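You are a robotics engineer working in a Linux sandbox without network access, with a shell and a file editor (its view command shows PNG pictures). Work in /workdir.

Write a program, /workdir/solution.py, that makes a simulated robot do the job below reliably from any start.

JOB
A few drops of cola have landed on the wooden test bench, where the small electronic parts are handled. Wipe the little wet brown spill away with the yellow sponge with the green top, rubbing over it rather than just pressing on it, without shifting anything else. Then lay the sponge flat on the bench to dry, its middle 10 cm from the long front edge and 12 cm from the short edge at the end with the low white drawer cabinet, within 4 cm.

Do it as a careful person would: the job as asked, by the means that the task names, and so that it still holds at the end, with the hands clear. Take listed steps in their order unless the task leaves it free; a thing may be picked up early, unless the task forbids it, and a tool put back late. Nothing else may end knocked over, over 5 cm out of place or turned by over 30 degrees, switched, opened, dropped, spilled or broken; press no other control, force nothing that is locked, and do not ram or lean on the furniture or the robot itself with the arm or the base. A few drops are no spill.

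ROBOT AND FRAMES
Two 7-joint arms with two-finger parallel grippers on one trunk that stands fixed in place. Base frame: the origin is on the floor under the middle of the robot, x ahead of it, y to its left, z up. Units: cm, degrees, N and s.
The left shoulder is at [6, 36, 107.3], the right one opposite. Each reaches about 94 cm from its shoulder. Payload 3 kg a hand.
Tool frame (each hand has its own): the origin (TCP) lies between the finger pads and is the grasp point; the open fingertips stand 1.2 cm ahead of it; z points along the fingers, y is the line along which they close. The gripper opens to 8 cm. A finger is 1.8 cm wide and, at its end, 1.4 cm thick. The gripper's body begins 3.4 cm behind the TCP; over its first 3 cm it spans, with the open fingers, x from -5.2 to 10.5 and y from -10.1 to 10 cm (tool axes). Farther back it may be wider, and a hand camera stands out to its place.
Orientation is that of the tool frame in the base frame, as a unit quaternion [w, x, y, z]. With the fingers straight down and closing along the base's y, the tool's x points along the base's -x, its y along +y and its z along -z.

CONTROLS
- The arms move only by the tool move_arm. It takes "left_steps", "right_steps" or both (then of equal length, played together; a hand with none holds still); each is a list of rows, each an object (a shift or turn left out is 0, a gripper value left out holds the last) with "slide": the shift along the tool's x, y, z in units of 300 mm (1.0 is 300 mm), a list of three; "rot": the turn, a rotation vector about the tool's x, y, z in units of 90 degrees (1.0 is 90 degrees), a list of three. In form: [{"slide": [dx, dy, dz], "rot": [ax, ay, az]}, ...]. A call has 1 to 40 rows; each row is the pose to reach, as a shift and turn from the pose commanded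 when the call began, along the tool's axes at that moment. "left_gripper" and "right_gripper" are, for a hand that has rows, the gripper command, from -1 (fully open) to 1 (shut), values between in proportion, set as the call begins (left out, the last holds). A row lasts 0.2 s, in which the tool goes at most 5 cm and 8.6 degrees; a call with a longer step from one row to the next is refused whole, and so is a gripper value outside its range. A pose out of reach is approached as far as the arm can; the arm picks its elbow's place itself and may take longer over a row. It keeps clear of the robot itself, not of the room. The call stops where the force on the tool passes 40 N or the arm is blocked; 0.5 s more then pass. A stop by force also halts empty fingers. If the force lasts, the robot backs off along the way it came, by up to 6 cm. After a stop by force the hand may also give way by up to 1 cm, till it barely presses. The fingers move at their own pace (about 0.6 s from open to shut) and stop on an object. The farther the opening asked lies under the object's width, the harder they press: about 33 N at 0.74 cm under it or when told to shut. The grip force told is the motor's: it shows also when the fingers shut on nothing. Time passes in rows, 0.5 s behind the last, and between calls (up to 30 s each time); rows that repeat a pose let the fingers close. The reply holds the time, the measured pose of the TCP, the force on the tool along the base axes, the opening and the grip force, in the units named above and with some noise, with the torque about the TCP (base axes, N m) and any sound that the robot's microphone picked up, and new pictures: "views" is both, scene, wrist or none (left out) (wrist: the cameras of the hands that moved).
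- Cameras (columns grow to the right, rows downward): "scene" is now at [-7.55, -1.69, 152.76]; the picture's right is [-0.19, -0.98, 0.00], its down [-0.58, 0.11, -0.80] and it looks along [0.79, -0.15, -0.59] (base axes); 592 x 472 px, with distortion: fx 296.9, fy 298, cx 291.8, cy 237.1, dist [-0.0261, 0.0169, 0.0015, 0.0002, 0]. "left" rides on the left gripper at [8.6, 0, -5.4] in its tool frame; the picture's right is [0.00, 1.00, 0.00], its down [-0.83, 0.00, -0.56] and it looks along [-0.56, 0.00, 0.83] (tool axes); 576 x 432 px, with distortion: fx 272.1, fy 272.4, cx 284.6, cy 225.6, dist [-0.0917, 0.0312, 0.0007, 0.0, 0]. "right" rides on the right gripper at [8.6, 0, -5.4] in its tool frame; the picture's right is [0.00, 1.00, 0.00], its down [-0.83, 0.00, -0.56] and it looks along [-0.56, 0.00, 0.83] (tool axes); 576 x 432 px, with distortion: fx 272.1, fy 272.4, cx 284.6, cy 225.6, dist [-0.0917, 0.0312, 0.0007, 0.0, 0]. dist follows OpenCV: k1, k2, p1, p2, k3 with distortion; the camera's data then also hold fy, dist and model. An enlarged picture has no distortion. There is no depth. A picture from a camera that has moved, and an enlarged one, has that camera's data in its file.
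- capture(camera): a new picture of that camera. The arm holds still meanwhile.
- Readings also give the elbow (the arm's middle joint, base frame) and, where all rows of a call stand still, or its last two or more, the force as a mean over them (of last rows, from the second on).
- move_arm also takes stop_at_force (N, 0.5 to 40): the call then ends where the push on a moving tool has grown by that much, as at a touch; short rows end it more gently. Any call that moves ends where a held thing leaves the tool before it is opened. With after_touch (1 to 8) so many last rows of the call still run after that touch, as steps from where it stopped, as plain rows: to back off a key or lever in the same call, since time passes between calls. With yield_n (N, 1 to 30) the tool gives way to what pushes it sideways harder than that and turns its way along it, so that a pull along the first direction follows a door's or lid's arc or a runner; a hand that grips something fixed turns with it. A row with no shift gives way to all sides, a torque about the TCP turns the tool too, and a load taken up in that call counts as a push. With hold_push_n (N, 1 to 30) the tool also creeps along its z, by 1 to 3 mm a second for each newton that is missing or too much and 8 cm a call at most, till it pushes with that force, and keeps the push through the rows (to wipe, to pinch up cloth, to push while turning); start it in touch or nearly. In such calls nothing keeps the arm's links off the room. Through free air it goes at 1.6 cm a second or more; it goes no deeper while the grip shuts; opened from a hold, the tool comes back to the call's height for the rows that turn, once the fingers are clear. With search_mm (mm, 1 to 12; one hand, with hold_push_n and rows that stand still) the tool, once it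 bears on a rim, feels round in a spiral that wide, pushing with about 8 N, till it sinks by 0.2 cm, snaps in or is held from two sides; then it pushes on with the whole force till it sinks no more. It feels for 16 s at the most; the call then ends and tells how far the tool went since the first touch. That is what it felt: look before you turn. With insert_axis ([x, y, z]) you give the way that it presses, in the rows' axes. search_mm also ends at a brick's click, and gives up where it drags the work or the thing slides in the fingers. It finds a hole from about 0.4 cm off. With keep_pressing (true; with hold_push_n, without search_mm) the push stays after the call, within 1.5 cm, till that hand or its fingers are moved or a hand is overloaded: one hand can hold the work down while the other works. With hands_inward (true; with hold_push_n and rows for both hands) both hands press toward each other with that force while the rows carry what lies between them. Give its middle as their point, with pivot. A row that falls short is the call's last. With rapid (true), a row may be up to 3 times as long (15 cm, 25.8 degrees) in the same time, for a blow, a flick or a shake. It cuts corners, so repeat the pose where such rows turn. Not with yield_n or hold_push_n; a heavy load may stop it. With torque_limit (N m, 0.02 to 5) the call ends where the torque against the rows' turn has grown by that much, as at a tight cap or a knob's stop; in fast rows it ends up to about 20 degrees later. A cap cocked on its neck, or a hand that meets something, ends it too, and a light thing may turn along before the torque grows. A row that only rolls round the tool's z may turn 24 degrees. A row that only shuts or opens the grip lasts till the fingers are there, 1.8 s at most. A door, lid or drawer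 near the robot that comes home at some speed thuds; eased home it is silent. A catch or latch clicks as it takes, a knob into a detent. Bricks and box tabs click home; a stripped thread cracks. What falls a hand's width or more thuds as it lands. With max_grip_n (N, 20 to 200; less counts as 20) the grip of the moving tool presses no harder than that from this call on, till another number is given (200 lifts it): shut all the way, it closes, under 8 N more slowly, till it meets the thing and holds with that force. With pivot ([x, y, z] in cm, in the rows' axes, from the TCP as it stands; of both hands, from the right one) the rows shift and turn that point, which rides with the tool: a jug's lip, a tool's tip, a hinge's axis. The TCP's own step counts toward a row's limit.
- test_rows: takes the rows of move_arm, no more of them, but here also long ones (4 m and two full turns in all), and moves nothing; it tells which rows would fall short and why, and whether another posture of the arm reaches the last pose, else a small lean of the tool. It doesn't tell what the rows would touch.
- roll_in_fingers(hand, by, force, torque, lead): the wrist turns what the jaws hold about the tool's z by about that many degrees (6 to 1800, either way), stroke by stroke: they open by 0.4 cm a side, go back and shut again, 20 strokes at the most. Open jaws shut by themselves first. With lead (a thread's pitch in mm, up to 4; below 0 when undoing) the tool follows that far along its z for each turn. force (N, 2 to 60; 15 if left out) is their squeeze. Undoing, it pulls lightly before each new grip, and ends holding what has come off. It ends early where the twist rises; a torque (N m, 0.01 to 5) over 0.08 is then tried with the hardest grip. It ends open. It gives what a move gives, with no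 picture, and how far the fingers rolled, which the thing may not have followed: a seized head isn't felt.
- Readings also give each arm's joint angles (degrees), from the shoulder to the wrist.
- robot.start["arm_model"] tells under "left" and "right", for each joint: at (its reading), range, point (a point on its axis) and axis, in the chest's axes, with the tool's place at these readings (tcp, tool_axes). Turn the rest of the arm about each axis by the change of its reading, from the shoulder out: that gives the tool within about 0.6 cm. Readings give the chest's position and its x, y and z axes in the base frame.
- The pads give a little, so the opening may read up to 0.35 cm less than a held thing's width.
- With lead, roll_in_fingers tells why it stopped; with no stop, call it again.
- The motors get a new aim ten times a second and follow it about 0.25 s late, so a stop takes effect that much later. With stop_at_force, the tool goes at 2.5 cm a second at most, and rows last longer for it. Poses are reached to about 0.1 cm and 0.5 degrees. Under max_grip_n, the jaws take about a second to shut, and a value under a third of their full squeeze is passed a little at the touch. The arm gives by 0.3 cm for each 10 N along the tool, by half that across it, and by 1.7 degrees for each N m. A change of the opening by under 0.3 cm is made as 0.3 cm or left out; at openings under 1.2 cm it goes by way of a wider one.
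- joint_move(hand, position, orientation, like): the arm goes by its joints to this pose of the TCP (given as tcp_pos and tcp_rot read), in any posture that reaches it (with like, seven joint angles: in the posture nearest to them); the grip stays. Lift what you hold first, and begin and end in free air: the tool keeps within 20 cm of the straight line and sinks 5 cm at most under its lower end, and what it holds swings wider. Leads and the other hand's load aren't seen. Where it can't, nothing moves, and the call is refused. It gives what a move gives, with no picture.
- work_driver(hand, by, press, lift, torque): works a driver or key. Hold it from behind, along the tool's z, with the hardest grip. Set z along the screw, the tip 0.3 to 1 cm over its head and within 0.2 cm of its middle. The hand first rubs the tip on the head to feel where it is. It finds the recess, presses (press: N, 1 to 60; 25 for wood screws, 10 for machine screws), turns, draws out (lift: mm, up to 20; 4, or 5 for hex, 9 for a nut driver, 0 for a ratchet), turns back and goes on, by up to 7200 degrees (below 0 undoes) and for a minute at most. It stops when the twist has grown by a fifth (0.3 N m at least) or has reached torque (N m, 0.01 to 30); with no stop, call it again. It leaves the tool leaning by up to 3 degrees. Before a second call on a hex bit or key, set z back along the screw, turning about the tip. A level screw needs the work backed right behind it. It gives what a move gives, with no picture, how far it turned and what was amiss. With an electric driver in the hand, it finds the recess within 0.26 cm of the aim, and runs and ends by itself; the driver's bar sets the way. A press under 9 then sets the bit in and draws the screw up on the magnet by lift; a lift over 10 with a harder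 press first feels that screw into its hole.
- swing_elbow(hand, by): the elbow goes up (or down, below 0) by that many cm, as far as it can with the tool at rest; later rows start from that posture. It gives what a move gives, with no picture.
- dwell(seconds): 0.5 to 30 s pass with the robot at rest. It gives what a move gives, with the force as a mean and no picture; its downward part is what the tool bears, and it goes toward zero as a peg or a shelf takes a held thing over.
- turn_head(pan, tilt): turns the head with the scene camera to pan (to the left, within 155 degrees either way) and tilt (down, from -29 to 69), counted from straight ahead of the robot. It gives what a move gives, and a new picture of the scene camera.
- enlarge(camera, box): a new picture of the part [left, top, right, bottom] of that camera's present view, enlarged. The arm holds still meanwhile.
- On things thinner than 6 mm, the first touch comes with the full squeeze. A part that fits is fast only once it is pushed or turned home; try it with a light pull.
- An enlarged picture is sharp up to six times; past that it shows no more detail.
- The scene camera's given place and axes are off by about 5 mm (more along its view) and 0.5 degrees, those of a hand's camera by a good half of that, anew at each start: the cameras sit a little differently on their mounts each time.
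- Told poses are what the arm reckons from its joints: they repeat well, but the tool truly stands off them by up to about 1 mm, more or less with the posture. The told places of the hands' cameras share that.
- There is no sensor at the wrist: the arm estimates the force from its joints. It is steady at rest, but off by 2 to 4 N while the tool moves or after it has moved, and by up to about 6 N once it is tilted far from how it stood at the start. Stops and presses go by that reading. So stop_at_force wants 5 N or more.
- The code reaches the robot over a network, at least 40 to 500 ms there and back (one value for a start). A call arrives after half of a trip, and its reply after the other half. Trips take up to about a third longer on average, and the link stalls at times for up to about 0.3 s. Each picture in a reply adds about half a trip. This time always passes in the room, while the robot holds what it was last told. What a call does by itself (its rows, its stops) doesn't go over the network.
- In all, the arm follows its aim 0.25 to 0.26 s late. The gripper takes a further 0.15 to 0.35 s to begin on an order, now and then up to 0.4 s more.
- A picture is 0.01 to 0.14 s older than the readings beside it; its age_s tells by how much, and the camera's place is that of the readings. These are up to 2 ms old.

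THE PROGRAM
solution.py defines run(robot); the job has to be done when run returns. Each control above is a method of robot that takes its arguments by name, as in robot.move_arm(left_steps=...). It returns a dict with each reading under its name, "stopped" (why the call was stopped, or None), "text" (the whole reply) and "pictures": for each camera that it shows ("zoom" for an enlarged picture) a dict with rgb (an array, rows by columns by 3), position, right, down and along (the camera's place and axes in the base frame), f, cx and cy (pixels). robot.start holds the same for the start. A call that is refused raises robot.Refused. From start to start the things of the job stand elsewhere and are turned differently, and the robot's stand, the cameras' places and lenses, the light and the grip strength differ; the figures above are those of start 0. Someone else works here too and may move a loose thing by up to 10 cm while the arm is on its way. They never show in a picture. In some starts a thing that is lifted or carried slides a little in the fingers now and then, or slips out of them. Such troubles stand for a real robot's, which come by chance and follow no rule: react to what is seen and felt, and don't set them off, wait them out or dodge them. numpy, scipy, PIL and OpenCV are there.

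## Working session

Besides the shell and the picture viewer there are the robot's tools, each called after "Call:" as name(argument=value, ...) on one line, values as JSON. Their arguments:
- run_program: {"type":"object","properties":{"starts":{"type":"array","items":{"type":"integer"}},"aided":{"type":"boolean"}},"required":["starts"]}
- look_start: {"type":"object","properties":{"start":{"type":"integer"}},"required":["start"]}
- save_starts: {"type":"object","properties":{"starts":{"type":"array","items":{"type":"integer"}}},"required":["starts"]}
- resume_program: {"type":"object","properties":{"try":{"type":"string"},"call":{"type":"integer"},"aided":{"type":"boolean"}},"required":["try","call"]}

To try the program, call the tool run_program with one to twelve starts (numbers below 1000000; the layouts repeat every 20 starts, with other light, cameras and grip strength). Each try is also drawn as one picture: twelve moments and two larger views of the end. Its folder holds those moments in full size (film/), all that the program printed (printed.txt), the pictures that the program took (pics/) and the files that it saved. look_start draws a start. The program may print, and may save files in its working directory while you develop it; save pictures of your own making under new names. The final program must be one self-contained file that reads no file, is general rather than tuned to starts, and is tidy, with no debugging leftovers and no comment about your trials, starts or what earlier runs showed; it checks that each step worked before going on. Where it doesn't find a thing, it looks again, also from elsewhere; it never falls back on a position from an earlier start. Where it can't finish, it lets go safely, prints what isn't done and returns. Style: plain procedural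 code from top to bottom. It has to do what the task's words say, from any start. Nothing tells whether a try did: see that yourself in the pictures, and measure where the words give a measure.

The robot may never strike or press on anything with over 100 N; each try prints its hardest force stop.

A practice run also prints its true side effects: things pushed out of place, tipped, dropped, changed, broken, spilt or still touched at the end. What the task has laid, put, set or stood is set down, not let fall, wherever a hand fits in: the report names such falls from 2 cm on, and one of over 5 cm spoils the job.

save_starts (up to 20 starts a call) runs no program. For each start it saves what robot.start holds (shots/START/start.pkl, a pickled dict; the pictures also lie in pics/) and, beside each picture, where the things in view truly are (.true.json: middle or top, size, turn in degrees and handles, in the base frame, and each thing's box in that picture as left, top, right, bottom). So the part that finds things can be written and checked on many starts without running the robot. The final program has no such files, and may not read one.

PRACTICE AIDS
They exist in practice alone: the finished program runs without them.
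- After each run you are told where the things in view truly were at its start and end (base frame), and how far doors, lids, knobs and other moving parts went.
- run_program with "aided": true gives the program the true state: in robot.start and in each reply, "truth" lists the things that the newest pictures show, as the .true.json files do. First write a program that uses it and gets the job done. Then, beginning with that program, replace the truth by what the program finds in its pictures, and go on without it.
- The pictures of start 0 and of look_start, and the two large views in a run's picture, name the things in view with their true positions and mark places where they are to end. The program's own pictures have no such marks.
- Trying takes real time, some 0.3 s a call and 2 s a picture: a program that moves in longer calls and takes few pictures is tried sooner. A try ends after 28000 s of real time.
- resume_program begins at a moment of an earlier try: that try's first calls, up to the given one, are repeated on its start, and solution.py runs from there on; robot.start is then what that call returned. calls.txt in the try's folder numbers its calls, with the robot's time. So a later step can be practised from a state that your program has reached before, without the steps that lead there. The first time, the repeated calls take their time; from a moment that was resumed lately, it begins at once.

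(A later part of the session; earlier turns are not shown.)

Call:
run_program(starts=[776420,787494,539923,84999,309766,81047,749638,194551,399595,569377,660210,431165])

```text
start 776420: the program ran to its end; ended at 89 s after 40 calls; force stops 0; side effects: none; picture: runs/017_start776420/film.png
truly, at the start (base frame, cm): sponge middle [67.6, -4.9, 77.6]; clear adapter pack middle [81.5, -2.5, 76.8], turned -99.0 degrees; green AA cell middle [79.0, 16.5, 76.7], turned -76.0 degrees; cell test button middle [82.0, 23.6, 78.5], slid to -0.0 (shut 0.0, open 0.2); blue AA cell middle [78.0, 9.2, 76.7], turned -55.0 degrees; card backup drive middle [79.5, 37.5, 77.8], turned -101.0 degrees; red memory card middle [81.3, 37.1, 79.5], turned -101.0 degrees; cell tester middle [83.5, 25.5, 77.6], turned -80.0 degrees; white AA cell middle [83.5, 12.5, 76.7], turned -112.0 degrees; erase button middle [79.4, 47.7, 80.5], slid to -0.0 (shut 0.0, open 0.2); orange AA cell middle [84.5, 6.5, 76.7], turned -95.0 degrees; stop button middle [79.0, 50.3, 80.5], slid to -0.0 (shut 0.0, open 0.2); marker pen middle [74.0, -42.0, 60.9], turned -85.0 degrees
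truly, at the end (base frame, cm): sponge middle [57.4, -13.0, 77.6]; copy button middle [77.4, 37.9, 79.9], slid to -0.0 (shut 0.0, open 0.2); green AA cell middle [79.0, 16.5, 76.7], turned -76.0 degrees; blue AA cell middle [78.0, 9.2, 76.7], turned -55.0 degrees; cell test button middle [82.0, 23.6, 78.5], slid to -0.0 (shut 0.0, open 0.2); card backup drive middle [79.5, 37.5, 77.8], turned -101.0 degrees; red memory card middle [81.3, 37.1, 79.5], turned -101.0 degrees; cell tester middle [83.5, 25.5, 77.6], turned -80.0 degrees
truly, parts that move: cell test button slides from 0 (shut) to 2 (open) mm: -0 at the start, -0 to -0 on the way, -0 at the end; erase button slides from 0 (shut) to 2 (open) mm: -0 at the start, -0 to -0 on the way, -0 at the end; stop button slides from 0 (shut) to 2 (open) mm: -0 at the start, -0 to -0 on the way, -0 at the end; cell tester cradle spring contact slides from 0 (shut) to 5 (open) mm: -0 at the start, -0 to -0 on the way, -0 at the end; copy button slides from 0 (shut) to 2 (open) mm: -0 at the start, -0 to -0 on the way, -0 at the end; recorder power switch turns from -12 (shut) to 12 (open) degrees: -12 at the start, -12 to -12 on the way, -12 at the end; record button slides from 0 (shut) to 2 (open) mm: -0 at the start, -0 to -0 on the way, -0 at the end; charger drain button slides from 0 (shut) to 2 (open) mm: -0 at the start, -0 to -0 on the way, -0 at the end
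Done: the spill is wiped away and the sponge lies flat at its drying place.

start 787494: the program ran to its end; ended at 90 s after 40 calls; force stops 0; side effects: none; picture: runs/017_start787494/film.png
truly, at the start (base frame, cm): sponge middle [66.2, -10.0, 77.6]; green AA cell middle [79.0, 11.5, 76.7], turned -76.0 degrees; blue AA cell middle [78.0, 4.2, 76.7], turned -55.0 degrees; cell test button middle [82.0, 18.6, 78.5], slid to -0.0 (shut 0.0, open 0.2); copy button middle [77.4, 32.9, 79.9], slid to -0.0 (shut 0.0, open 0.2); white AA cell middle [83.5, 7.5, 76.7], turned -112.0 degrees; cell tester middle [83.5, 20.5, 77.6], turned -80.0 degrees; red memory card middle [81.3, 32.2, 79.5], turned -101.0 degrees; card backup drive middle [79.5, 32.5, 77.8], turned -101.0 degrees; backup drive power switch middle [79.6, 35.8, 80.0], turned to -12.0 degrees (shut -12.0, open 12.0); orange AA cell middle [84.5, 1.5, 76.7], turned -95.0 degrees; clear adapter pack middle [81.5, -7.5, 76.8], turned -99.0 degrees
truly, at the end (base frame, cm): sponge middle [56.5, -17.4, 77.6]; test bench top [83.5, 45.0, 76.0], turned -90.0 degrees; copy button middle [77.4, 32.9, 79.9], slid to -0.0 (shut 0.0, open 0.2); backup drive power switch middle [79.6, 35.8, 80.0], turned to -12.0 degrees (shut -12.0, open 12.0); cell test button middle [82.0, 18.6, 78.5], slid to -0.0 (shut 0.0, open 0.2); green AA cell middle [79.0, 11.5, 76.7], turned -76.0 degrees; card backup drive middle [79.5, 32.5, 77.8], turned -101.0 degrees; red memory card middle [81.3, 32.2, 79.5], turned -101.0 degrees; blue AA cell middle [78.0, 4.2, 76.7], turned -55.0 degrees; cell tester middle [83.5, 20.5, 77.6], turned -80.0 degrees; clear adapter pack middle [81.5, -7.5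, 76.8], turned -99.0 degrees; erase button middle [79.4, 42.7, 80.5], slid to -0.0 (shut 0.0, open 0.2)
truly, parts that move: cell test button slides from 0 (shut) to 2 (open) mm: -0 at the start, -0 to -0 on the way, -0 at the end; copy button slides from 0 (shut) to 2 (open) mm: -0 at the start, -0 to -0 on the way, -0 at the end; backup drive power switch turns from -12 (shut) to 12 (open) degrees: -12 at the start, -12 to -12 on the way, -12 at the end; erase button slides from 0 (shut) to 2 (open) mm: -0 at the start, -0 to -0 on the way, -0 at the end; charger drain button slides from 0 (shut) to 2 (open) mm: -0 at the start, -0 to -0 on the way, -0 at the end; stop button slides from 0 (shut) to 2 (open) mm: -0 at the start, -0 to -0 on the way, -0 at the end; record button slides from 0 (shut) to 2 (open) mm: -0 at the start, -0 to -0 on the way, -0 at the end; recorder power switch turns from -12 (shut) to 12 (open) degrees: -12 at the start, -12 to -12 on the way, -12 at the end
Done: the spill is wiped away and the sponge lies flat at its drying place.

start 539923: the program ran to its end; ended at 87 s after 40 calls; force stops 0; side effects: none; picture: runs/017_start539923/film.png
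truly, at the start (base frame, cm): sponge middle [64.5, -5.8, 77.6]; clear adapter pack middle [81.5, 2.5, 76.8], turned -99.0 degrees; marker pen middle [74.0, -37.0, 60.9], turned -85.0 degrees; green AA cell middle [79.0, 21.5, 76.7], turned -76.0 degrees; blue AA cell middle [78.0, 14.2, 76.7], turned -55.0 degrees; copy button middle [77.4, 42.9, 79.9], slid to -0.0 (shut 0.0, open 0.2); cell test button middle [82.0, 28.6, 78.5], slid to -0.0 (shut 0.0, open 0.2)
truly, at the end (base frame, cm): sponge middle [57.4, -7.7, 77.6]; blue AA cell middle [78.0, 14.2, 76.7], turned -55.0 degrees; green AA cell middle [79.0, 21.5, 76.7], turned -76.0 degrees; cell test button middle [82.0, 28.6, 78.5], slid to -0.0 (shut 0.0, open 0.2); copy button middle [77.4, 42.9, 79.9], slid to -0.0 (shut 0.0, open 0.2); white AA cell middle [83.5, 17.5, 76.7], turned -112.0 degrees
truly, parts that move: copy button slides from 0 (shut) to 2 (open) mm: -0 at the start, -0 to -0 on the way, -0 at the end; cell test button slides from 0 (shut) to 2 (open) mm: -0 at the start, -0 to -0 on the way, -0 at the end; cell tester cradle spring contact slides from 0 (shut) to 5 (open) mm: -0 at the start, -0 to -0 on the way, -0 at the end; charger drain button slides from 0 (shut) to 2 (open) mm: -0 at the start, -0 to -0 on the way, -0 at the end; stop button slides from 0 (shut) to 2 (open) mm: -0 at the start, -0 to -0 on the way, -0 at the end; record button slides from 0 (shut) to 2 (open) mm: -0 at the start, -0 to -0 on the way, -0 at the end; recorder power switch turns from -12 (shut) to 12 (open) degrees: -12 at the start, -12 to -12 on the way, -12 at the end; level meter power button slides from 0 (shut) to 2 (open) mm: -0 at the start, -0 to -0 on the way, -0 at the end
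Done: the spill is wiped away and the sponge lies flat at its drying place.

start 84999: the program ran to its end; ended at 89 s after 40 calls; force stops 0; side effects: none; picture: runs/017_start84999/film.png
truly, at the start (base frame, cm): sponge middle [68.2, -1.5, 77.6]; clear adapter pack middle [81.5, -2.5, 76.8], turned -99.0 degrees; green AA cell middle [79.0, 16.5, 76.7], turned -76.0 degrees; blue AA cell middle [78.0, 9.2, 76.7], turned -55.0 degrees; cell tester cradle spring contact middle [80.7, 27.0, 79.0], slid to -0.0 (shut 0.0, open 0.5); copy button middle [77.4, 37.9, 79.9], slid to -0.0 (shut 0.0, open 0.2); cell test button middle [82.0, 23.6, 78.5], slid to -0.0 (shut 0.0, open 0.2)
truly, at the end (base frame, cm): sponge middle [57.1, -13.8, 77.6]; green AA cell middle [79.0, 16.5, 76.7], turned -76.0 degrees; copy button middle [77.4, 37.9, 79.9], slid to -0.0 (shut 0.0, open 0.2); blue AA cell middle [78.0, 9.2, 76.7], turned -55.0 degrees; cell test button middle [82.0, 23.6, 78.5], slid to -0.0 (shut 0.0, open 0.2); card backup drive middle [79.5, 37.5, 77.8], turned -101.0 degrees; red memory card middle [81.3, 37.1, 79.5], turned -101.0 degrees; backup drive power switch middle [79.6, 40.8, 80.0], turned to -12.0 degrees (shut -12.0, open 12.0); cell tester middle [83.5, 25.5, 77.6], turned -80.0 degrees
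truly, parts that move: cell tester cradle spring contact slides from 0 (shut) to 5 (open) mm: -0 at the start, -0 to -0 on the way, -0 at the end; copy button slides from 0 (shut) to 2 (open) mm: -0 at the start, -0 to -0 on the way, -0 at the end; cell test button slides from 0 (shut) to 2 (open) mm: -0 at the start, -0 to -0 on the way, -0 at the end; backup drive power switch turns from -12 (shut) to 12 (open) degrees: -12 at the start, -12 to -12 on the way, -12 at the end; charger drain button slides from 0 (shut) to 2 (open) mm: -0 at the start, -0 to -0 on the way, -0 at the end; erase button slides from 0 (shut) to 2 (open) mm: -0 at the start, -0 to -0 on the way, -0 at the end; stop button slides from 0 (shut) to 2 (open) mm: -0 at the start, -0 to -0 on the way, -0 at the end; record button slides from 0 (shut) to 2 (open) mm: -0 at the start, -0 to -0 on the way, -0 at the end
Done: the spill is wiped away and the sponge lies flat at its drying place.

start 309766: the program ran to its end; ended at 92 s after 41 calls; force stops 0; side effects: none; picture: runs/017_start309766/film.png
truly, at the start (base frame, cm): sponge middle [73.1, 0.2, 77.6]; copy button middle [82.4, 37.9, 79.9], slid to -0.0 (shut 0.0, open 0.2); cell tester cradle spring contact middle [85.7, 27.0, 79.0], slid to -0.0 (shut 0.0, open 0.5); cell test button middle [87.0, 23.6, 78.5], slid to -0.0 (shut 0.0, open 0.2); green AA cell middle [84.0, 16.5, 76.7], turned -76.0 degrees; red memory card middle [86.3, 37.1, 79.5], turned -101.0 degrees; backup drive power switch middle [84.6, 40.8, 80.0], turned to -12.0 degrees (shut -12.0, open 12.0); card backup drive middle [84.5, 37.5, 77.8], turned -101.0 degrees; cell tester middle [88.5, 25.5, 77.6], turned -80.0 degrees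; blue AA cell middle [83.0, 9.2, 76.7], turned -55.0 degrees; erase button middle [84.4, 47.7, 80.5], slid to -0.0 (shut 0.0, open 0.2); white AA cell middle [88.5, 12.5, 76.7], turned -112.0 degrees; stop button middle [84.0, 50.3, 80.5], slid to -0.0 (shut 0.0, open 0.2); clear adapter pack middle [86.5, -2.5, 76.8], turned -99.0 degrees; record button middle [83.7, 52.9, 80.5], slid to -0.0 (shut 0.0, open 0.2); orange AA cell middle [89.5, 6.5, 76.7], turned -95.0 degrees
truly, at the end (base frame, cm): sponge middle [61.2, -12.7, 77.6]
truly, parts that move: copy button slides from 0 (shut) to 2 (open) mm: -0 at the start, -0 to -0 on the way, -0 at the end; cell tester cradle spring contact slides from 0 (shut) to 5 (open) mm: -0 at the start, -0 to -0 on the way, -0 at the end; cell test button slides from 0 (shut) to 2 (open) mm: -0 at the start, -0 to -0 on the way, -0 at the end; backup drive power switch turns from -12 (shut) to 12 (open) degrees: -12 at the start, -12 to -12 on the way, -12 at the end; erase button slides from 0 (shut) to 2 (open) mm: -0 at the start, -0 to -0 on the way, -0 at the end; stop button slides from 0 (shut) to 2 (open) mm: -0 at the start, -0 to -0 on the way, -0 at the end; record button slides from 0 (shut) to 2 (open) mm: -0 at the start, -0 to -0 on the way, -0 at the end; recorder power switch turns from -12 (shut) to 12 (open) degrees: -12 at the start, -12 to -12 on the way, -12 at the end
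Done: the spill is wiped away and the sponge lies flat at its drying place.

start 81047: the program ran to its end; ended at 98 s after 40 calls; force stops 0; side effects: none; picture: runs/017_start81047/film.png
truly, at the start (base frame, cm): sponge middle [65.3, -8.2, 77.6]; green AA cell middle [79.0, 16.5, 76.7], turned -76.0 degrees; cell tester cradle spring contact middle [80.7, 27.0, 79.0], slid to -0.0 (shut 0.0, open 0.5); blue AA cell middle [78.0, 9.2, 76.7], turned -55.0 degrees; cell test button middle [82.0, 23.6, 78.5], slid to -0.0 (shut 0.0, open 0.2); card backup drive middle [79.5, 37.5, 77.8], turned -101.0 degrees; cell tester middle [83.5, 25.5, 77.6], turned -80.0 degrees; red memory card middle [81.3, 37.1, 79.5], turned -101.0 degrees; white AA cell middle [83.5, 12.5, 76.7], turned -112.0 degrees; orange AA cell middle [84.5, 6.5, 76.7], turned -95.0 degrees; erase button middle [79.4, 47.7, 80.5], slid to -0.0 (shut 0.0, open 0.2); clear adapter pack middle [81.5, -2.5, 76.8], turned -99.0 degrees; stop button middle [79.0, 50.3, 80.5], slid to -0.0 (shut 0.0, open 0.2)
truly, at the end (base frame, cm): sponge middle [56.9, -13.2, 77.6]; copy button middle [77.4, 37.9, 79.9], slid to -0.0 (shut 0.0, open 0.2); green AA cell middle [79.0, 16.5, 76.7], turned -76.0 degrees; blue AA cell middle [78.0, 9.2, 76.7], turned -55.0 degrees; cell test button middle [82.0, 23.6, 78.5], slid to -0.0 (shut 0.0, open 0.2); card backup drive middle [79.5, 37.5, 77.8], turned -101.0 degrees; red memory card middle [81.3, 37.1, 79.5], turned -101.0 degrees; backup drive power switch middle [79.6, 40.8, 80.0], turned to -12.0 degrees (shut -12.0, open 12.0); cell tester middle [83.5, 25.5, 77.6], turned -80.0 degrees
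truly, parts that move: cell tester cradle spring contact slides from 0 (shut) to 5 (open) mm: -0 at the start, -0 to -0 on the way, -0 at the end; cell test button slides from 0 (shut) to 2 (open) mm: -0 at the start, -0 to -0 on the way, -0 at the end; erase button slides from 0 (shut) to 2 (open) mm: -0 at the start, -0 to -0 on the way, -0 at the end; stop button slides from 0 (shut) to 2 (open) mm: -0 at the start, -0 to -0 on the way, -0 at the end; copy button slides from 0 (shut) to 2 (open) mm: -0 at the start, -0 to -0 on the way, -0 at the end; backup drive power switch turns from -12 (shut) to 12 (open) degrees: -12 at the start, -12 to -12 on the way, -12 at the end; record button slides from 0 (shut) to 2 (open) mm: -0 at the start, -0 to -0 on the way, -0 at the end; recorder power switch turns from -12 (shut) to 12 (open) degrees: -12 at the start, -12 to -12 on the way, -12 at the end
Done: the spill is wiped away and the sponge lies flat at its drying place.

start 749638: the program ran to its end; ended at 133 s after 70 calls; force stops 0; side effects: none; picture: runs/017_start749638/film.png
truly, at the start (base frame, cm): sponge middle [74.6, -12.7, 77.6]; copy button middle [87.4, 32.9, 79.9], slid to -0.0 (shut 0.0, open 0.2); green AA cell middle [89.0, 11.5, 76.7], turned -76.0 degrees; cell test button middle [92.0, 18.6, 78.5], slid to -0.0 (shut 0.0, open 0.2); blue AA cell middle [88.0, 4.2, 76.7], turned -55.0 degrees; card backup drive middle [89.5, 32.5, 77.8], turned -101.0 degrees; backup drive power switch middle [89.6, 35.8, 80.0], turned to -12.0 degrees (shut -12.0, open 12.0); red memory card middle [91.3, 32.2, 79.5], turned -101.0 degrees; cell tester middle [93.5, 20.5, 77.6], turned -80.0 degrees
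truly, at the end (base frame, cm): sponge middle [67.0, -18.0, 77.6]; test bench top [93.5, 45.0, 76.0], turned -90.0 degrees
truly, parts that move: copy button slides from 0 (shut) to 2 (open) mm: -0 at the start, -0 to -0 on the way, -0 at the end; cell test button slides from 0 (shut) to 2 (open) mm: -0 at the start, -0 to -0 on the way, -0 at the end; backup drive power switch turns from -12 (shut) to 12 (open) degrees: -12 at the start, -12 to -12 on the way, -12 at the end; charger drain button slides from 0 (shut) to 2 (open) mm: -0 at the start, -0 to -0 on the way, -0 at the end; cell tester cradle spring contact slides from 0 (shut) to 5 (open) mm: -0 at the start, -0 to -0 on the way, -0 at the end; erase button slides from 0 (shut) to 2 (open) mm: -0 at the start, -0 to -0 on the way, -0 at the end; stop button slides from 0 (shut) to 2 (open) mm: -0 at the start, -0 to -0 on the way, -0 at the end; record button slides from 0 (shut) to 2 (open) mm: -0 at the start, -0 to -0 on the way, -0 at the end
Done: the spill is wiped away and the sponge lies flat at its drying place.

start 194551: the program ran to its end; ended at 87 s after 40 calls; force stops 0; side effects: none; picture: runs/017_start194551/film.png
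truly, at the start (base frame, cm): sponge middle [70.2, -5.8, 77.6]; blue AA cell middle [83.0, 9.2, 76.7], turned -55.0 degrees; green AA cell middle [84.0, 16.5, 76.7], turned -76.0 degrees; cell test button middle [87.0, 23.6, 78.5], slid to -0.0 (shut 0.0, open 0.2); copy button middle [82.4, 37.9, 79.9], slid to -0.0 (shut 0.0, open 0.2); white AA cell middle [88.5, 12.5, 76.7], turned -112.0 degrees; cell tester middle [88.5, 25.5, 77.6], turned -80.0 degrees
truly, at the end (base frame, cm): sponge middle [61.4, -12.6, 77.6]
truly, parts that move: cell test button slides from 0 (shut) to 2 (open) mm: -0 at the start, -0 to -0 on the way, -0 at the end; copy button slides from 0 (shut) to 2 (open) mm: -0 at the start, -0 to -0 on the way, -0 at the end; cell tester cradle spring contact slides from 0 (shut) to 5 (open) mm: -0 at the start, -0 to -0 on the way, -0 at the end; backup drive power switch turns from -12 (shut) to 12 (open) degrees: -12 at the start, -12 to -12 on the way, -12 at the end; erase button slides from 0 (shut) to 2 (open) mm: -0 at the start, -0 to -0 on the way, -0 at the end; stop button slides from 0 (shut) to 2 (open) mm: -0 at the start, -0 to -0 on the way, -0 at the end; record button slides from 0 (shut) to 2 (open) mm: -0 at the start, -0 to -0 on the way, -0 at the end; recorder power switch turns from -12 (shut) to 12 (open) degrees: -12 at the start, -12 to -12 on the way, -12 at the end
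Done: the spill is wiped away and the sponge lies flat at its drying place.

start 399595: the program ran to its end; ended at 135 s after 71 calls; force stops 0; side effects: none; picture: runs/017_start399595/film.png
truly, at the start (base frame, cm): sponge middle [75.6, -9.6, 77.6]; green AA cell middle [89.0, 11.5, 76.7], turned -76.0 degrees; blue AA cell middle [88.0, 4.2, 76.7], turned -55.0 degrees; cell test button middle [92.0, 18.6, 78.5], slid to -0.0 (shut 0.0, open 0.2); copy button middle [87.4, 32.9, 79.9], slid to -0.0 (shut 0.0, open 0.2); cell tester middle [93.5, 20.5, 77.6], turned -80.0 degrees; white AA cell middle [93.5, 7.5, 76.7], turned -112.0 degrees; card backup drive middle [89.5, 32.5, 77.8], turned -101.0 degrees; red memory card middle [91.3, 32.2, 79.5], turned -101.0 degrees; backup drive power switch middle [89.6, 35.8, 80.0], turned to -12.0 degrees (shut -12.0, open 12.0); orange AA cell middle [94.5, 1.5, 76.7], turned -95.0 degrees
truly, at the end (base frame, cm): sponge middle [66.5, -18.1, 77.6]; test bench top [93.5, 45.0, 76.0], turned -90.0 degrees
truly, parts that move: cell test button slides from 0 (shut) to 2 (open) mm: -0 at the start, -0 to -0 on the way, -0 at the end; copy button slides from 0 (shut) to 2 (open) mm: -0 at the start, -0 to -0 on the way, -0 at the end; backup drive power switch turns from -12 (shut) to 12 (open) degrees: -12 at the start, -12 to -12 on the way, -12 at the end; charger drain button slides from 0 (shut) to 2 (open) mm: -0 at the start, -0 to -0 on the way, -0 at the end; erase button slides from 0 (shut) to 2 (open) mm: -0 at the start, -0 to -0 on the way, -0 at the end; stop button slides from 0 (shut) to 2 (open) mm: -0 at the start, -0 to -0 on the way, -0 at the end; record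 button slides from 0 (shut) to 2 (open) mm: -0 at the start, -0 to -0 on the way, -0 at the end; recorder power switch turns from -12 (shut) to 12 (open) degrees: -12 at the start, -12 to -12 on the way, -12 at the end
Done: the spill is wiped away and the sponge lies flat at its drying place.

start 569377: the program ran to its end; ended at 95 s after 41 calls; force stops 0; side effects: none; picture: runs/017_start569377/film.png
truly, at the start (base frame, cm): sponge middle [70.8, -7.8, 77.6]; green AA cell middle [84.0, 16.5, 76.7], turned -76.0 degrees; copy button middle [82.4, 37.9, 79.9], slid to -0.0 (shut 0.0, open 0.2); cell test button middle [87.0, 23.6, 78.5], slid to -0.0 (shut 0.0, open 0.2); blue AA cell middle [83.0, 9.2, 76.7], turned -55.0 degrees; card backup drive middle [84.5, 37.5, 77.8], turned -101.0 degrees; cell tester middle [88.5, 25.5, 77.6], turned -80.0 degrees; red memory card middle [86.3, 37.2, 79.5], turned -101.0 degrees; white AA cell middle [88.5, 12.5, 76.7], turned -112.0 degrees; erase button middle [84.4, 47.7, 80.5], slid to -0.0 (shut 0.0, open 0.2); orange AA cell middle [89.5, 6.5, 76.7], turned -95.0 degrees; stop button middle [84.0, 50.3, 80.5], slid to -0.0 (shut 0.0, open 0.2); clear adapter pack middle [86.5, -2.5, 76.8], turned -99.0 degrees; record button middle [83.6, 52.9, 80.5], slid to -0.0 (shut 0.0, open 0.2); insulating tape middle [98.0, 12.0, 76.9], turned -90.0 degrees; recorder power switch middle [83.3, 55.6, 80.6], turned to -12.0 degrees (shut -12.0, open 12.0)
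truly, at the end (base frame, cm): sponge middle [62.2, -12.8, 77.6]; copy button middle [82.4, 37.9, 79.9], slid to -0.0 (shut 0.0, open 0.2); green AA cell middle [84.0, 16.5, 76.7], turned -76.0 degrees
truly, parts that move: copy button slides from 0 (shut) to 2 (open) mm: -0 at the start, -0 to -0 on the way, -0 at the end; cell test button slides from 0 (shut) to 2 (open) mm: -0 at the start, -0 to -0 on the way, -0 at the end; erase button slides from 0 (shut) to 2 (open) mm: -0 at the start, -0 to -0 on the way, -0 at the end; stop button slides from 0 (shut) to 2 (open) mm: -0 at the start, -0 to -0 on the way, -0 at the end; record button slides from 0 (shut) to 2 (open) mm: -0 at the start, -0 to -0 on the way, -0 at the end; recorder power switch turns from -12 (shut) to 12 (open) degrees: -12 at the start, -12 to -12 on the way, -12 at the end; backup drive power switch turns from -12 (shut) to 12 (open) degrees: -12 at the start, -12 to -12 on the way, -12 at the end; charger drain button slides from 0 (shut) to 2 (open) mm: -0 at the start, -0 to -0 on the way, -0 at the end
Done: the spill is wiped away and the sponge lies flat at its drying place.

start 660210: the program ran to its end; ended at 141 s after 73 calls; force stops 0; side effects: none; picture: runs/017_start660210/film.png
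truly, at the start (base frame, cm): sponge middle [79.6, -12.7, 77.6]; copy button middle [87.4, 32.9, 79.9], slid to -0.0 (shut 0.0, open 0.2); cell tester cradle spring contact middle [90.7, 22.0, 79.0], slid to -0.0 (shut 0.0, open 0.5); green AA cell middle [89.0, 11.5, 76.7], turned -76.0 degrees; cell test button middle [92.0, 18.6, 78.5], slid to -0.0 (shut 0.0, open 0.2); card backup drive middle [89.5, 32.5, 77.8], turned -101.0 degrees; backup drive power switch middle [89.6, 35.8, 80.0], turned to -12.0 degrees (shut -12.0, open 12.0); red memory card middle [91.3, 32.2, 79.5], turned -101.0 degrees; blue AA cell middle [88.0, 4.2, 76.7], turned -55.0 degrees; cell tester middle [93.5, 20.5, 77.6], turned -80.0 degrees; white AA cell middle [93.5, 7.5, 76.7], turned -112.0 degrees; stop button middle [89.0, 45.3, 80.5], slid to -0.0 (shut 0.0, open 0.2); record button middle [88.6, 47.9, 80.5], slid to -0.0 (shut 0.0, open 0.2); orange AA cell middle [94.5, 1.5, 76.7], turned -95.0 degrees; recorder power switch middle [88.3, 50.6, 80.6], turned to -12.0 degrees (shut -12.0, open 12.0); clear adapter pack middle [91.5, -7.5, 76.8], turned -99.0 degrees
truly, at the end (base frame, cm): sponge middle [66.6, -17.1, 77.6]; test bench top [93.5, 45.0, 76.0], turned -90.0 degrees
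truly, parts that move: copy button slides from 0 (shut) to 2 (open) mm: -0 at the start, -0 to -0 on the way, -0 at the end; cell tester cradle spring contact slides from 0 (shut) to 5 (open) mm: -0 at the start, -0 to -0 on the way, -0 at the end; cell test button slides from 0 (shut) to 2 (open) mm: -0 at the start, -0 to -0 on the way, -0 at the end; backup drive power switch turns from -12 (shut) to 12 (open) degrees: -12 at the start, -12 to -12 on the way, -12 at the end; stop button slides from 0 (shut) to 2 (open) mm: -0 at the start, -0 to -0 on the way, -0 at the end; record button slides from 0 (shut) to 2 (open) mm: -0 at the start, -0 to -0 on the way, -0 at the end; recorder power switch turns from -12 (shut) to 12 (open) degrees: -12 at the start, -12 to -12 on the way, -12 at the end; charger drain button slides from 0 (shut) to 2 (open) mm: -0 at the start, -0 to -0 on the way, -0 at the end
Done: the spill is wiped away and the sponge lies flat at its drying place.

start 431165: the program ran to its end; ended at 144 s after 71 calls; force stops 0; side effects: none; picture: runs/017_start431165/film.png
truly, at the start (base frame, cm): sponge middle [77.5, -12.8, 77.6]; copy button middle [87.4, 32.9, 79.9], slid to -0.0 (shut 0.0, open 0.2); backup drive power switch middle [89.6, 35.8, 80.0], turned to -12.0 degrees (shut -12.0, open 12.0); cell tester cradle spring contact middle [90.7, 22.0, 79.0], slid to -0.0 (shut 0.0, open 0.5); card backup drive middle [89.5, 32.5, 77.8], turned -101.0 degrees; red memory card middle [91.3, 32.1, 79.5], turned -101.0 degrees; erase button middle [89.4, 42.7, 80.5], slid to -0.0 (shut 0.0, open 0.2); cell test button middle [92.0, 18.6, 78.5], slid to -0.0 (shut 0.0, open 0.2); green AA cell middle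 [89.0, 11.5, 76.7], turned -76.0 degrees; record button middle [88.7, 47.9, 80.5], slid to -0.0 (shut 0.0, open 0.2); cell tester middle [93.5, 20.5, 77.6], turned -80.0 degrees; recorder power switch middle [88.3, 50.6, 80.6], turned to -12.0 degrees (shut -12.0, open 12.0); blue AA cell middle [88.0, 4.2, 76.7], turned -55.0 degrees; clear adapter pack middle [91.5, -7.5, 76.8], turned -99.0 degrees; field recorder middle [92.3, 46.9, 78.1], turned -82.0 degrees
truly, at the end (base frame, cm): sponge middle [67.2, -17.6, 77.6]; test bench top [93.5, 45.0, 76.0], turned -90.0 degrees
truly, parts that move: copy button slides from 0 (shut) to 2 (open) mm: -0 at the start, -0 to -0 on the way, -0 at the end; backup drive power switch turns from -12 (shut) to 12 (open) degrees: -12 at the start, -12 to -12 on the way, -12 at the end; cell tester cradle spring contact slides from 0 (shut) to 5 (open) mm: -0 at the start, -0 to -0 on the way, -0 at the end; erase button slides from 0 (shut) to 2 (open) mm: -0 at the start, -0 to -0 on the way, -0 at the end; cell test button slides from 0 (shut) to 2 (open) mm: -0 at the start, -0 to -0 on the way, -0 at the end; record button slides from 0 (shut) to 2 (open) mm: -0 at the start, -0 to -0 on the way, -0 at the end; recorder power switch turns from -12 (shut) to 12 (open) degrees: -12 at the start, -12 to -12 on the way, -12 at the end; charger drain button slides from 0 (shut) to 2 (open) mm: -0 at the start, -0 to -0 on the way, -0 at the end
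Done: the spill is wiped away and the sponge lies flat at its drying place.
```

```bash
cd /workdir && ls runs | tail -20 && cat dev/util.py && ls runs/017_start776420 runs/017_start776420/pics | head -80 && wc solution.py
```

```text
015_start24
015_start29
015_start5
015_start742270
016_start15
016_start28
016_start30
016_start36
017_start194551
017_start309766
017_start399595
017_start431165
017_start539923
017_start569377
017_start660210
017_start749638
017_start776420
017_start787494
017_start81047
017_start84999
import json,pickle,numpy as np,cv2
def pic(path):
    d=json.load(open(path.replace('.png','.json')))
    d={k:(np.array(v) if isinstance(v,list) else v) for k,v in d.items()}
    d['rgb']=cv2.imread(path)[...,::-1].copy(); return d
def load(s): return pickle.load(open(f'/workdir/shots/{s}/start.pkl','rb'))
def project(p,P):
    d=P-p['position']; z=d@p['along']; x=d@p['right']/z; y=d@p['down']/z
    k1,k2,p1,p2,k3=p.get('dist',np.zeros(5)); r=x*x+y*y; g=1+r*(k1+r*(k2+r*k3))
    return p['cx']+p['f']*(x*g+2*p1*x*y+p2*(r+2*x*x)), p['cy']+p.get('fy',p['f'])*(y*g+p1*(r+2*y*y)+2*p2*x*y)
def ortho(p,z,x0,x1,y0,y1,res=0.1):
    X,Y=np.meshgrid(np.arange(x0,x1,res),np.arange(y0,y1,res),indexing='ij')
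    u,v=project(p,np.dstack([X,Y,X*0+z]))
    return cv2.remap(p['rgb'],u.astype('f4'),v.astype('f4'),cv2.INTER_LINEAR)
runs/017_start776420:
calls.txt
film
film.png
pics
printed.txt
solution.py

runs/017_start776420/pics:
000_left.json
000_left.png
000_right.json
000_right.png
000_scene.json
000_scene.png
001_left.json
001_left.png
001_right.json
001_right.png
011_left.json
011_left.png
013_left.json
013_left.png
016_left.json
016_left.png
020_left.json
020_left.png
023_left.json
023_left.png
024_right.json
024_right.png
028_left.json
028_left.png
038_left.json
038_left.png
040_left.json
040_left.png
041_right.json
041_right.png
046_left.json
046_left.png
052_left.json
052_left.png
052_right.json
052_right.png
  729  4077 32641 solution.py
```

```bash
cd /workdir && cat solution.py | head -420
```

```text
"""Wipe the cola spill off the bench with the sponge, then lay the sponge down to dry.

Units are cm, degrees and N, in the robot's base frame.
"""
import itertools

import cv2
import numpy as np
from scipy.spatial.transform import Rotation

# The job and its sponge.
FROM_FRONT, FROM_END = 10.0, 12.0
SPONGE_LENGTH, SPONGE_WIDTH = 9.0, 6.0
GREEN_HEIGHT = 2.8    # middle of the green layer
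GREEN_BOTTOM = 2.3    # where the green layer meets the yellow foam
GREEN_SIDES = 0.4     # the layer's sides make its outline look this much larger
CLEAN = 0.035         # a stain fainter than this cannot be told from the grain

# Heights of the TCP over the bench.
FINGERTIP = 1.2
GRIP_HEIGHT = 2.5
CARRY_HEIGHT = 4.8
CLOSE_HEIGHT = 6.8
HOVER_HEIGHT = 15.0
WATCH_HEIGHT = 25.0

# Hands.
SIDE = {"left": 1, "right": -1}
OTHER = {"left": "right", "right": "left"}
FINGERS_DOWN = Rotation.from_quat([0, 1, 0, 0])
OPEN_GAP, GRIP_GAP = 8.0, 3.2
RUB_FORCE = 7.0
LEAST_STROKES, MOST_STROKES = 6, 32
ROOM = 6.5            # free radius that the sponge and the open fingers need
PARK = {"left": (42, 42, 106), "right": (42, -42, 106)}
VIEWPOINTS = [{"left": (50, 21, 106), "right": (50, -17, 106)},
              {"left": (57, 33, 113), "right": (57, -7, 113)},
              {"left": (44, 7, 113), "right": (44, -31, 113)}]

# Top-down maps of the bench: rows run along x, columns along y.
CELL = 0.2
EDGE_BLUR = 0.4
MAP_X, MAP_Y = np.meshgrid(np.arange(25, 105, CELL), np.arange(-60, 60, CELL), indexing="ij")
MAP_XY = np.dstack([MAP_X, MAP_Y])


# ---------------------------------------------------------------- camera geometry

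def pixels_to_plane(picture, pixels, z):
    """Where the rays through these pixels meet the level plane at height z."""
    lens = np.array([[picture["f"], 0, picture["cx"]],
                     [0, picture.get("fy", picture["f"]), picture["cy"]],
                     [0, 0, 1]])
    flat = cv2.undistortPoints(np.asarray(pixels, float).reshape(-1, 1, 2), lens,
                               np.asarray(picture.get("dist", np.zeros(5)), float)).reshape(-1, 2)
    rays = picture["along"] + flat[:, :1] * picture["right"] + flat[:, 1:] * picture["down"]
    descent = np.minimum(rays[:, 2:], -0.02)
    return picture["position"][:2] + rays[:, :2] * (z - picture["position"][2]) / descent


def colours_on_plane(picture, xy, z):
    """Log colours that the picture shows at a grid of points at height z, and which are in view."""
    offset = np.dstack([xy, np.full(xy.shape[:2], z)]) - picture["position"]
    depth = np.maximum(offset @ picture["along"], 0.01)
    a, b = offset @ picture["right"] / depth, offset @ picture["down"] / depth
    k1, k2, p1, p2, k3 = picture.get("dist", np.zeros(5))
    r2 = np.minimum(a * a + b * b, 3.0)
    gain = 1 + r2 * (k1 + r2 * (k2 + r2 * k3))
    u = picture["cx"] + picture["f"] * (a * gain + 2 * p1 * a * b + p2 * (r2 + 2 * a * a))
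    v = picture["cy"] + picture.get("fy", picture["f"]) * (b * gain + 2 * p2 * a * b + p1 * (r2 + 2 * b * b))
    height, width = picture["rgb"].shape[:2]
    seen = (r2 < 3.0) & (u > 1) & (u < width - 2) & (v > 1) & (v < height - 2)
    smooth = cv2.GaussianBlur(picture["rgb"].astype(np.float32), (0, 0), 0.8)
    colours = cv2.remap(smooth, np.clip(u, 0, width - 1).astype(np.float32),
                        np.clip(v, 0, height - 1).astype(np.float32), cv2.INTER_LINEAR)
    return np.log(colours + 4), seen


def heading(degrees):
    return np.array([np.cos(np.radians(degrees)), np.sin(np.radians(degrees))])


def bearing(vector):
    return np.degrees(np.arctan2(vector[1], vector[0]))


def fold(degrees):
    """The same line's direction, between -90 and 90 degrees."""
    return (degrees + 90) % 180 - 90


def disc(radius):
    size = 2 * int(round(radius / CELL)) + 1
    return cv2.getStructuringElement(cv2.MORPH_ELLIPSE, (size, size))


def grown(mask, radius):
    return cv2.dilate(mask.astype(np.uint8), disc(radius)) > 0


def opened(mask, radius):
    return cv2.morphologyEx(mask.astype(np.uint8), cv2.MORPH_OPEN, disc(radius)) > 0


def patches(mask, least_area):
    """The connected parts of a map that cover at least that many square cm."""
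    count, labels, stats, _ = cv2.connectedComponentsWithStats(mask.astype(np.uint8), connectivity=4)
    return [labels == k for k in range(1, count) if stats[k, cv2.CC_STAT_AREA] * CELL ** 2 >= least_area]


def box_on_map(middle, yaw, half_length, half_width):
    offset = MAP_XY - middle
    return (np.abs(offset @ heading(yaw)) <= half_length) & (np.abs(offset @ heading(yaw + 90)) <= half_width)


# ---------------------------------------------------------------- finding things

def green_outlines(picture):
    """Outlines of the green areas in a picture, the largest first."""
    red, green, blue = cv2.split(cv2.GaussianBlur(picture["rgb"].astype(np.float32), (0, 0), 1.3))
    mask = ((green > 1.1 * red + 1) & (green > 1.04 * blue + 1)).astype(np.uint8)
    mask = cv2.morphologyEx(mask, cv2.MORPH_OPEN, np.ones((5, 5), np.uint8))
    mask = cv2.morphologyEx(mask, cv2.MORPH_CLOSE, np.ones((5, 5), np.uint8))
    outlines = cv2.findContours(mask, cv2.RETR_EXTERNAL, cv2.CHAIN_APPROX_NONE)[0]
    outlines = sorted(outlines, key=cv2.contourArea, reverse=True)
    return [outline[:, 0] for outline in outlines if cv2.contourArea(outline) > 200]


def fit_rectangle(points):
    """The tightest rectangle round an outline, and the share of it that the outline fills."""
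    points = points.astype(np.float32)
    middle, (length, width), yaw = cv2.minAreaRect(points)
    if width > length:
        length, width, yaw = width, length, yaw + 90
    return {"xy": np.array(middle), "yaw": fold(yaw), "length": length, "width": width,
            "fill": cv2.contourArea(points) / max(length * width, 1e-6)}


def misfit(top):
    """How far a rectangle is from the size and shape of the sponge's whole green layer; under 1 it passes."""
    long_scale = top["length"] / (SPONGE_LENGTH + GREEN_SIDES)
    wide_scale = top["width"] / (SPONGE_WIDTH + GREEN_SIDES)
    return max(abs((long_scale + wide_scale) / 2 - 1) / 0.35, abs(long_scale / wide_scale - 1) / 0.15,
               (1 - top["fill"]) / 0.14)


def tops_at(sightings, z):
    return [fit_rectangle(pixels_to_plane(picture, outline, z)) for picture, outline in sightings]


def find_sponge(pictures, bench_z):
    """The sponge as it lies flat on the bench, from the picture that shows it best; or None."""
    sightings = [(picture, outline) for picture in pictures for outline in green_outlines(picture)]
    return min((top for top in tops_at(sightings, bench_z + GREEN_HEIGHT) if misfit(top) < 1),
               key=misfit, default=None)


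def triangulate_bench_height(pictures):
    """The bench height at which two pictures put a sponge-sized green top in the same place; or None."""
    sightings = [(picture, outline) for picture in pictures for outline in green_outlines(picture)[:4]]
    high = min(picture["position"][2] for picture in pictures) - 10
    found = []
    for pair in itertools.combinations(sightings, 2):
        if np.linalg.norm(pair[0][0]["position"] - pair[1][0]["position"]) < 20:
            continue
        # The two images of one level shape drift apart in proportion to the error in height.
        apart_high, apart_low = (a["xy"] - b["xy"] for a, b in (tops_at(pair, high), tops_at(pair, high - 10)))
        drift = (apart_low - apart_high) / 10
        z = high + apart_high @ drift / (drift @ drift)
        a, b = tops_at(pair, z)
        if z < high and np.linalg.norm(a["xy"] - b["xy"]) < 2.5 and max(misfit(a), misfit(b)) < 1:
            found.append((misfit(a) + misfit(b), z - GREEN_HEIGHT))
    return min(found)[1] if found else None


def map_bench(picture, bench_z, on_bench):
    """A top-down map of one picture, with the bare wood that spreads from round the point on_bench."""
    colours, seen = colours_on_plane(picture, MAP_XY, bench_z)
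    distance = np.linalg.norm(MAP_XY - on_bench, axis=2)
    ring = seen & (distance > 5) & (distance < 12)
    if not ring.any():
        return None
    red, green, blue = cv2.split(colours)
    light, greener, bluer = (channel - np.median(channel[ring]) for channel in (red, green - red, blue - red))
    wood_like = seen & (light > -1.4) & (np.abs(greener) < 0.27) & (bluer > -0.45) & (bluer < 0.35)
    # Shadows and grain change the colour softly; things and the bench's edges change it sharply.
    steps = sum((cv2.dilate(channel, disc(EDGE_BLUR)) - cv2.erode(channel, disc(EDGE_BLUR))) ** 2
                for channel in (green, 2 * (blue - red)))
    plain = opened(wood_like & (steps < 0.3 ** 2), 1.0)
    bare = max(patches(plain, 100), key=lambda patch: (patch & ring).sum(), default=None)
    if bare is None:
        return None
    bare = seen & ~opened(~grown(bare, EDGE_BLUR), 0.4)
    white = seen & ~bare & (bluer > 0.12) & (light > -0.9)
    return {"colours": colours, "seen": seen, "bare": bare, "white": white}


def fit_edge(along, across):
    """Slope, offset and length of the straight edge that the most points lie on; or None."""
    best = np.zeros(len(along), bool)
    for i, j in itertools.combinations(range(0, len(along), max(1, len(along) // 24)), 2):
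        slope = (across[j] - across[i]) / (along[j] - along[i])
        near = np.abs(across[i] + slope * (along - along[i]) - across) < 0.4
        if abs(slope) < 0.5 and near.sum() > best.sum():
            best = near
    length = best.sum() * CELL
    return (*np.polyfit(along[best], across[best], 1), length) if length > 10 else None


def find_corner(view):
    """The bench's front corner at the white cabinet, and the direction in from its front edge; or None."""
    top = view["bare"]
    # Only where the picture goes on past the wood is there an edge.
    past = int(1.0 / CELL)
    columns = np.flatnonzero(top.any(axis=0))
    first_rows = top.argmax(axis=0)[columns]
    real = (first_rows >= past) & view["seen"][first_rows - past, columns]
    front = fit_edge(MAP_Y[0, columns[real]], MAP_X[first_rows[real], 0])
    rows = np.flatnonzero(top.any(axis=1))
    first_columns = top.argmax(axis=1)[rows]
    real = (first_columns >= past) & view["seen"][rows, first_columns - past]
    end = fit_edge(MAP_X[rows[real], 0], MAP_Y[0, first_columns[real]])
    if front is None or end is None or abs(front[0] + end[0]) > 0.08:
        return None
    corner = np.linalg.solve([[1, -front[0]], [-end[0], 1]], [front[1], end[1]])
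    yaw = -np.degrees(np.arctan(front[0]))
    beyond = box_on_map(corner + 25 * heading(yaw) - 15 * heading(yaw + 90), yaw, 20, 15)
    if (view["white"] & beyond).sum() * CELL ** 2 < 100:
        return None
    return {"xy": corner, "yaw": yaw, "support": min(front[2], end[2])}


def bench_area(corner, margin):
    """The cells of the map that lie at least that far inside the bench's two edges."""
    offset = MAP_XY - corner["xy"]
    return (offset @ heading(corner["yaw"]) > margin) & (offset @ heading(corner["yaw"] + 90) > margin)


def find_spill(view, area):
    """The map of the largest evenly brown patch in that area which has bare wood round it; else empty."""
    spills = []
    for patch in patches(opened(view["seen"] & ~view["bare"] & area, 0.8), 2):
        rim = grown(patch, 2.0) & ~grown(patch, 0.8)
        if patch.sum() * CELL ** 2 > 100 or view["bare"][rim].mean() < 0.7:
            continue
        core = ~grown(~patch, 0.6)
        red, green, blue = (view["colours"][core] - np.median(view["colours"][rim & view["bare"]], axis=0)).T
        darker, redder, browner = -red, red - green, red - blue
        brown = ((darker > 0.24) & (darker < 1.1) & (redder > 0.06) & (redder < 0.5)
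                 & (browner > 0.18) & (browner < 0.9))
        if brown.mean() > 0.75:
            spills.append(patch)
    return max(spills, key=np.sum, default=np.zeros_like(area))


def stain_left(picture, bench_z, outline, bench_yaw):
    """How much browner than the wood beside it the worst spot within the spill's outline still is.

    Each line of the grain is compared with itself on both sides of the outline.
    """
    middle = MAP_XY[outline].mean(axis=0)
    radius = np.linalg.norm(MAP_XY[outline] - middle, axis=1).max() + 3
    steps = np.arange(-radius, radius, CELL)
    grid = middle + steps[:, None, None] * heading(bench_yaw) + steps[None, :, None] * heading(bench_yaw + 90)
    colours, seen = colours_on_plane(picture, grid, bench_z)
    cells = tuple(np.round((grid - MAP_XY[0, 0]) / CELL).astype(int).transpose(2, 0, 1))
    inside, margin, flanks = outline[cells], grown(outline, 0.6)[cells], grown(outline, 2.6)[cells]
    if not seen[flanks].all():
        return np.inf
    brownness = colours[..., 0] - colours[..., 2]
    excess = np.zeros(inside.shape, np.float32)
    for row in np.flatnonzero(margin.any(axis=1)):
        wood = flanks[row] & ~margin[row]
        line = np.polyfit(steps[wood], brownness[row, wood], 1)
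        excess[row] = (brownness[row] - np.polyval(line, steps)) * margin[row]
    return float(cv2.GaussianBlur(excess, (0, 0), 0.6 / CELL)[inside].max())


def near_end_of_sponge(picture, tcp, yaw):
    """The end of the sponge that faces the hand's camera: distance from the TCP, side offset and width.

    It is measured at the height where the green layer of a well-gripped sponge begins, so a sponge
    that hangs low or askew shows as too narrow or too short.
    """
    outlines = green_outlines(picture)
    if not outlines:
        return None
    points = pixels_to_plane(picture, outlines[0], tcp[2] + GREEN_BOTTOM - GRIP_HEIGHT) - tcp[:2]
    towards_camera, sideways = points @ heading(yaw + 180), points @ heading(yaw + 90)
    end = sideways[towards_camera > towards_camera.max() - 2]
    return towards_camera.max(), (end.max() + end.min()) / 2, end.max() - end.min()


# ---------------------------------------------------------------- moving the arms

def tool_turn(yaw, pitch=0, roll=0):
    """Fingers down, leaning a little if asked; at yaw 0 they close along y, the camera nearest the robot."""
    return Rotation.from_euler("ZYX", [yaw, pitch, roll], degrees=True) * FINGERS_DOWN


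def tool_pose(job, hand):
    w, x, y, z = job["now"][hand + "_tcp_rot"]
    return np.array(job["now"][hand + "_tcp_pos"], float), Rotation.from_quat([x, y, z, w])


def over_bench(job, xy, height):
    return np.array([xy[0], xy[1], job["bench_z"] + height])


def height_of(job, hand):
    return tool_pose(job, hand)[0][2] - job["bench_z"]


def shoulder_of(job, hand):
    point = job["robot"].start["arm_model"][hand]["point"][0]
    return np.array(job["now"]["chest position"]) + np.array(point) @ np.array(job["now"]["chest axes"])


def spare_reach(job, hand, xy, turn=FINGERS_DOWN):
    """How far the arm is from full stretch with its TCP at gripping height over xy, less a margin."""
    model = job["robot"].start["arm_model"][hand]
    shoulder, elbow, wrist = (np.array(model["point"][k]) for k in (0, 3, 4))
    to_tcp = np.array(model["tcp"]) - wrist
    hand_length = abs(to_tcp @ model["axis"][6])
    wrist_offset = np.sqrt(to_tcp @ to_tcp - hand_length ** 2)
    x, y, z = turn.inv().apply(over_bench(job, xy, GRIP_HEIGHT) - shoulder_of(job, hand))
    needed = np.hypot(np.hypot(x, y) - wrist_offset, z - hand_length)
    return np.linalg.norm(elbow - shoulder) + np.linalg.norm(wrist - elbow) - needed - 1.8


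def send(job, **arguments):
    job["now"] = job["robot"].move_arm(**arguments)
    return job["now"]


def way_to(job, hand, position, turn):
    """The shift and the turn that lead to a pose, in the tool's axes."""
    here, turned = tool_pose(job, hand)
    return turned.inv().apply(np.array(position, float) - here), (turned.inv() * turn).as_rotvec(degrees=True)


def move(job, poses, step=4.0, **options):
    """One straight move of each hand in poses to its (position, turn), by step cm a row."""
    ways = {hand: way_to(job, hand, *pose) for hand, pose in poses.items()}
    rows = max(max(np.linalg.norm(shift) / step, np.linalg.norm(spin) / 7) for shift, spin in ways.values())
    shares = np.linspace(0, 1, int(np.clip(np.ceil(rows), 1, 40)) + 1)[1:]
    steps = {hand + "_steps": [{"slide": (share * shift / 30).tolist(), "rot": (share * spin / 90).tolist()}
                               for share in shares]
             for hand, (shift, spin) in ways.items()}
    return send(job, **steps, **options)


def arrived(job, poses):
    ways = [way_to(job, hand, *pose) for hand, pose in poses.items()]
    return all(np.linalg.norm(shift) < 0.8 and np.linalg.norm(spin) < 3 for shift, spin in ways)


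def travel(job, poses, step=4.0, **options):
    """Move empty hands through free air, and make sure that they get there."""
    for _ in range(2):
        reply = move(job, poses, step, **options)
        if arrived(job, poses):
            return reply
    raise RuntimeError(f"an arm did not get where it was sent ({reply['stopped']})")


def move_to_height(job, hand, height, step, **options):
    here, turned = tool_pose(job, hand)
    return move(job, {hand: (over_bench(job, here, height), turned)}, step, **options)


def rise(job, hand):
    if height_of(job, hand) < CLOSE_HEIGHT - 1:
        move_to_height(job, hand, CLOSE_HEIGHT, 1.2)
    if height_of(job, hand) < HOVER_HEIGHT - 1:
        move_to_height(job, hand, HOVER_HEIGHT, 3.0)


def park(job, hand):
    pose = {hand: (PARK[hand], FINGERS_DOWN)}
    if not arrived(job, pose):
        rise(job, hand)
        travel(job, pose)


def slip_alarm(reply):
    """Whether a move ended on a suspected slip; the soft sponge also sets that off while it is still held."""
    return "left the tool" in (reply["stopped"] or "")


def lower_to_touch(job, hand, expected, lowest, step):
    """Lower the hand till it touches, trying again where that comes too early; True if it touched."""
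    for _ in range(5):
        before = height_of(job, hand)
        reply = move_to_height(job, hand, lowest, step, stop_at_force=6)
        if not reply["stopped"]:
            return False
        if not slip_alarm(reply) and (height_of(job, hand) < expected + 0.4 or before - height_of(job, hand) < 0.3):
            break
    return True


def set_gap(job, hand, gap):
    """Bring the fingers to that opening; True if they got there."""
    for _ in range(4):
        send(job, **{hand + "_steps": [{"slide": [0, 0, 0]}] * 4, hand + "_gripper": 1 - 2 * gap / OPEN_GAP})
        if abs(job["now"][hand + "_finger_gap"] - gap) < 0.8:
            return True
    return False


def squeezes(job, hand):
    return job["now"][hand + "_gripper_force"] > 2.5 and job["now"][hand + "_finger_gap"] > GRIP_GAP - 1.5


# ---------------------------------------------------------------- looking round

def look_from(job, viewpoint):
    poses = {hand: (position, FINGERS_DOWN) for hand, position in viewpoint.items()}
    pictures = travel(job, poses, views="wrist")["pictures"]
```

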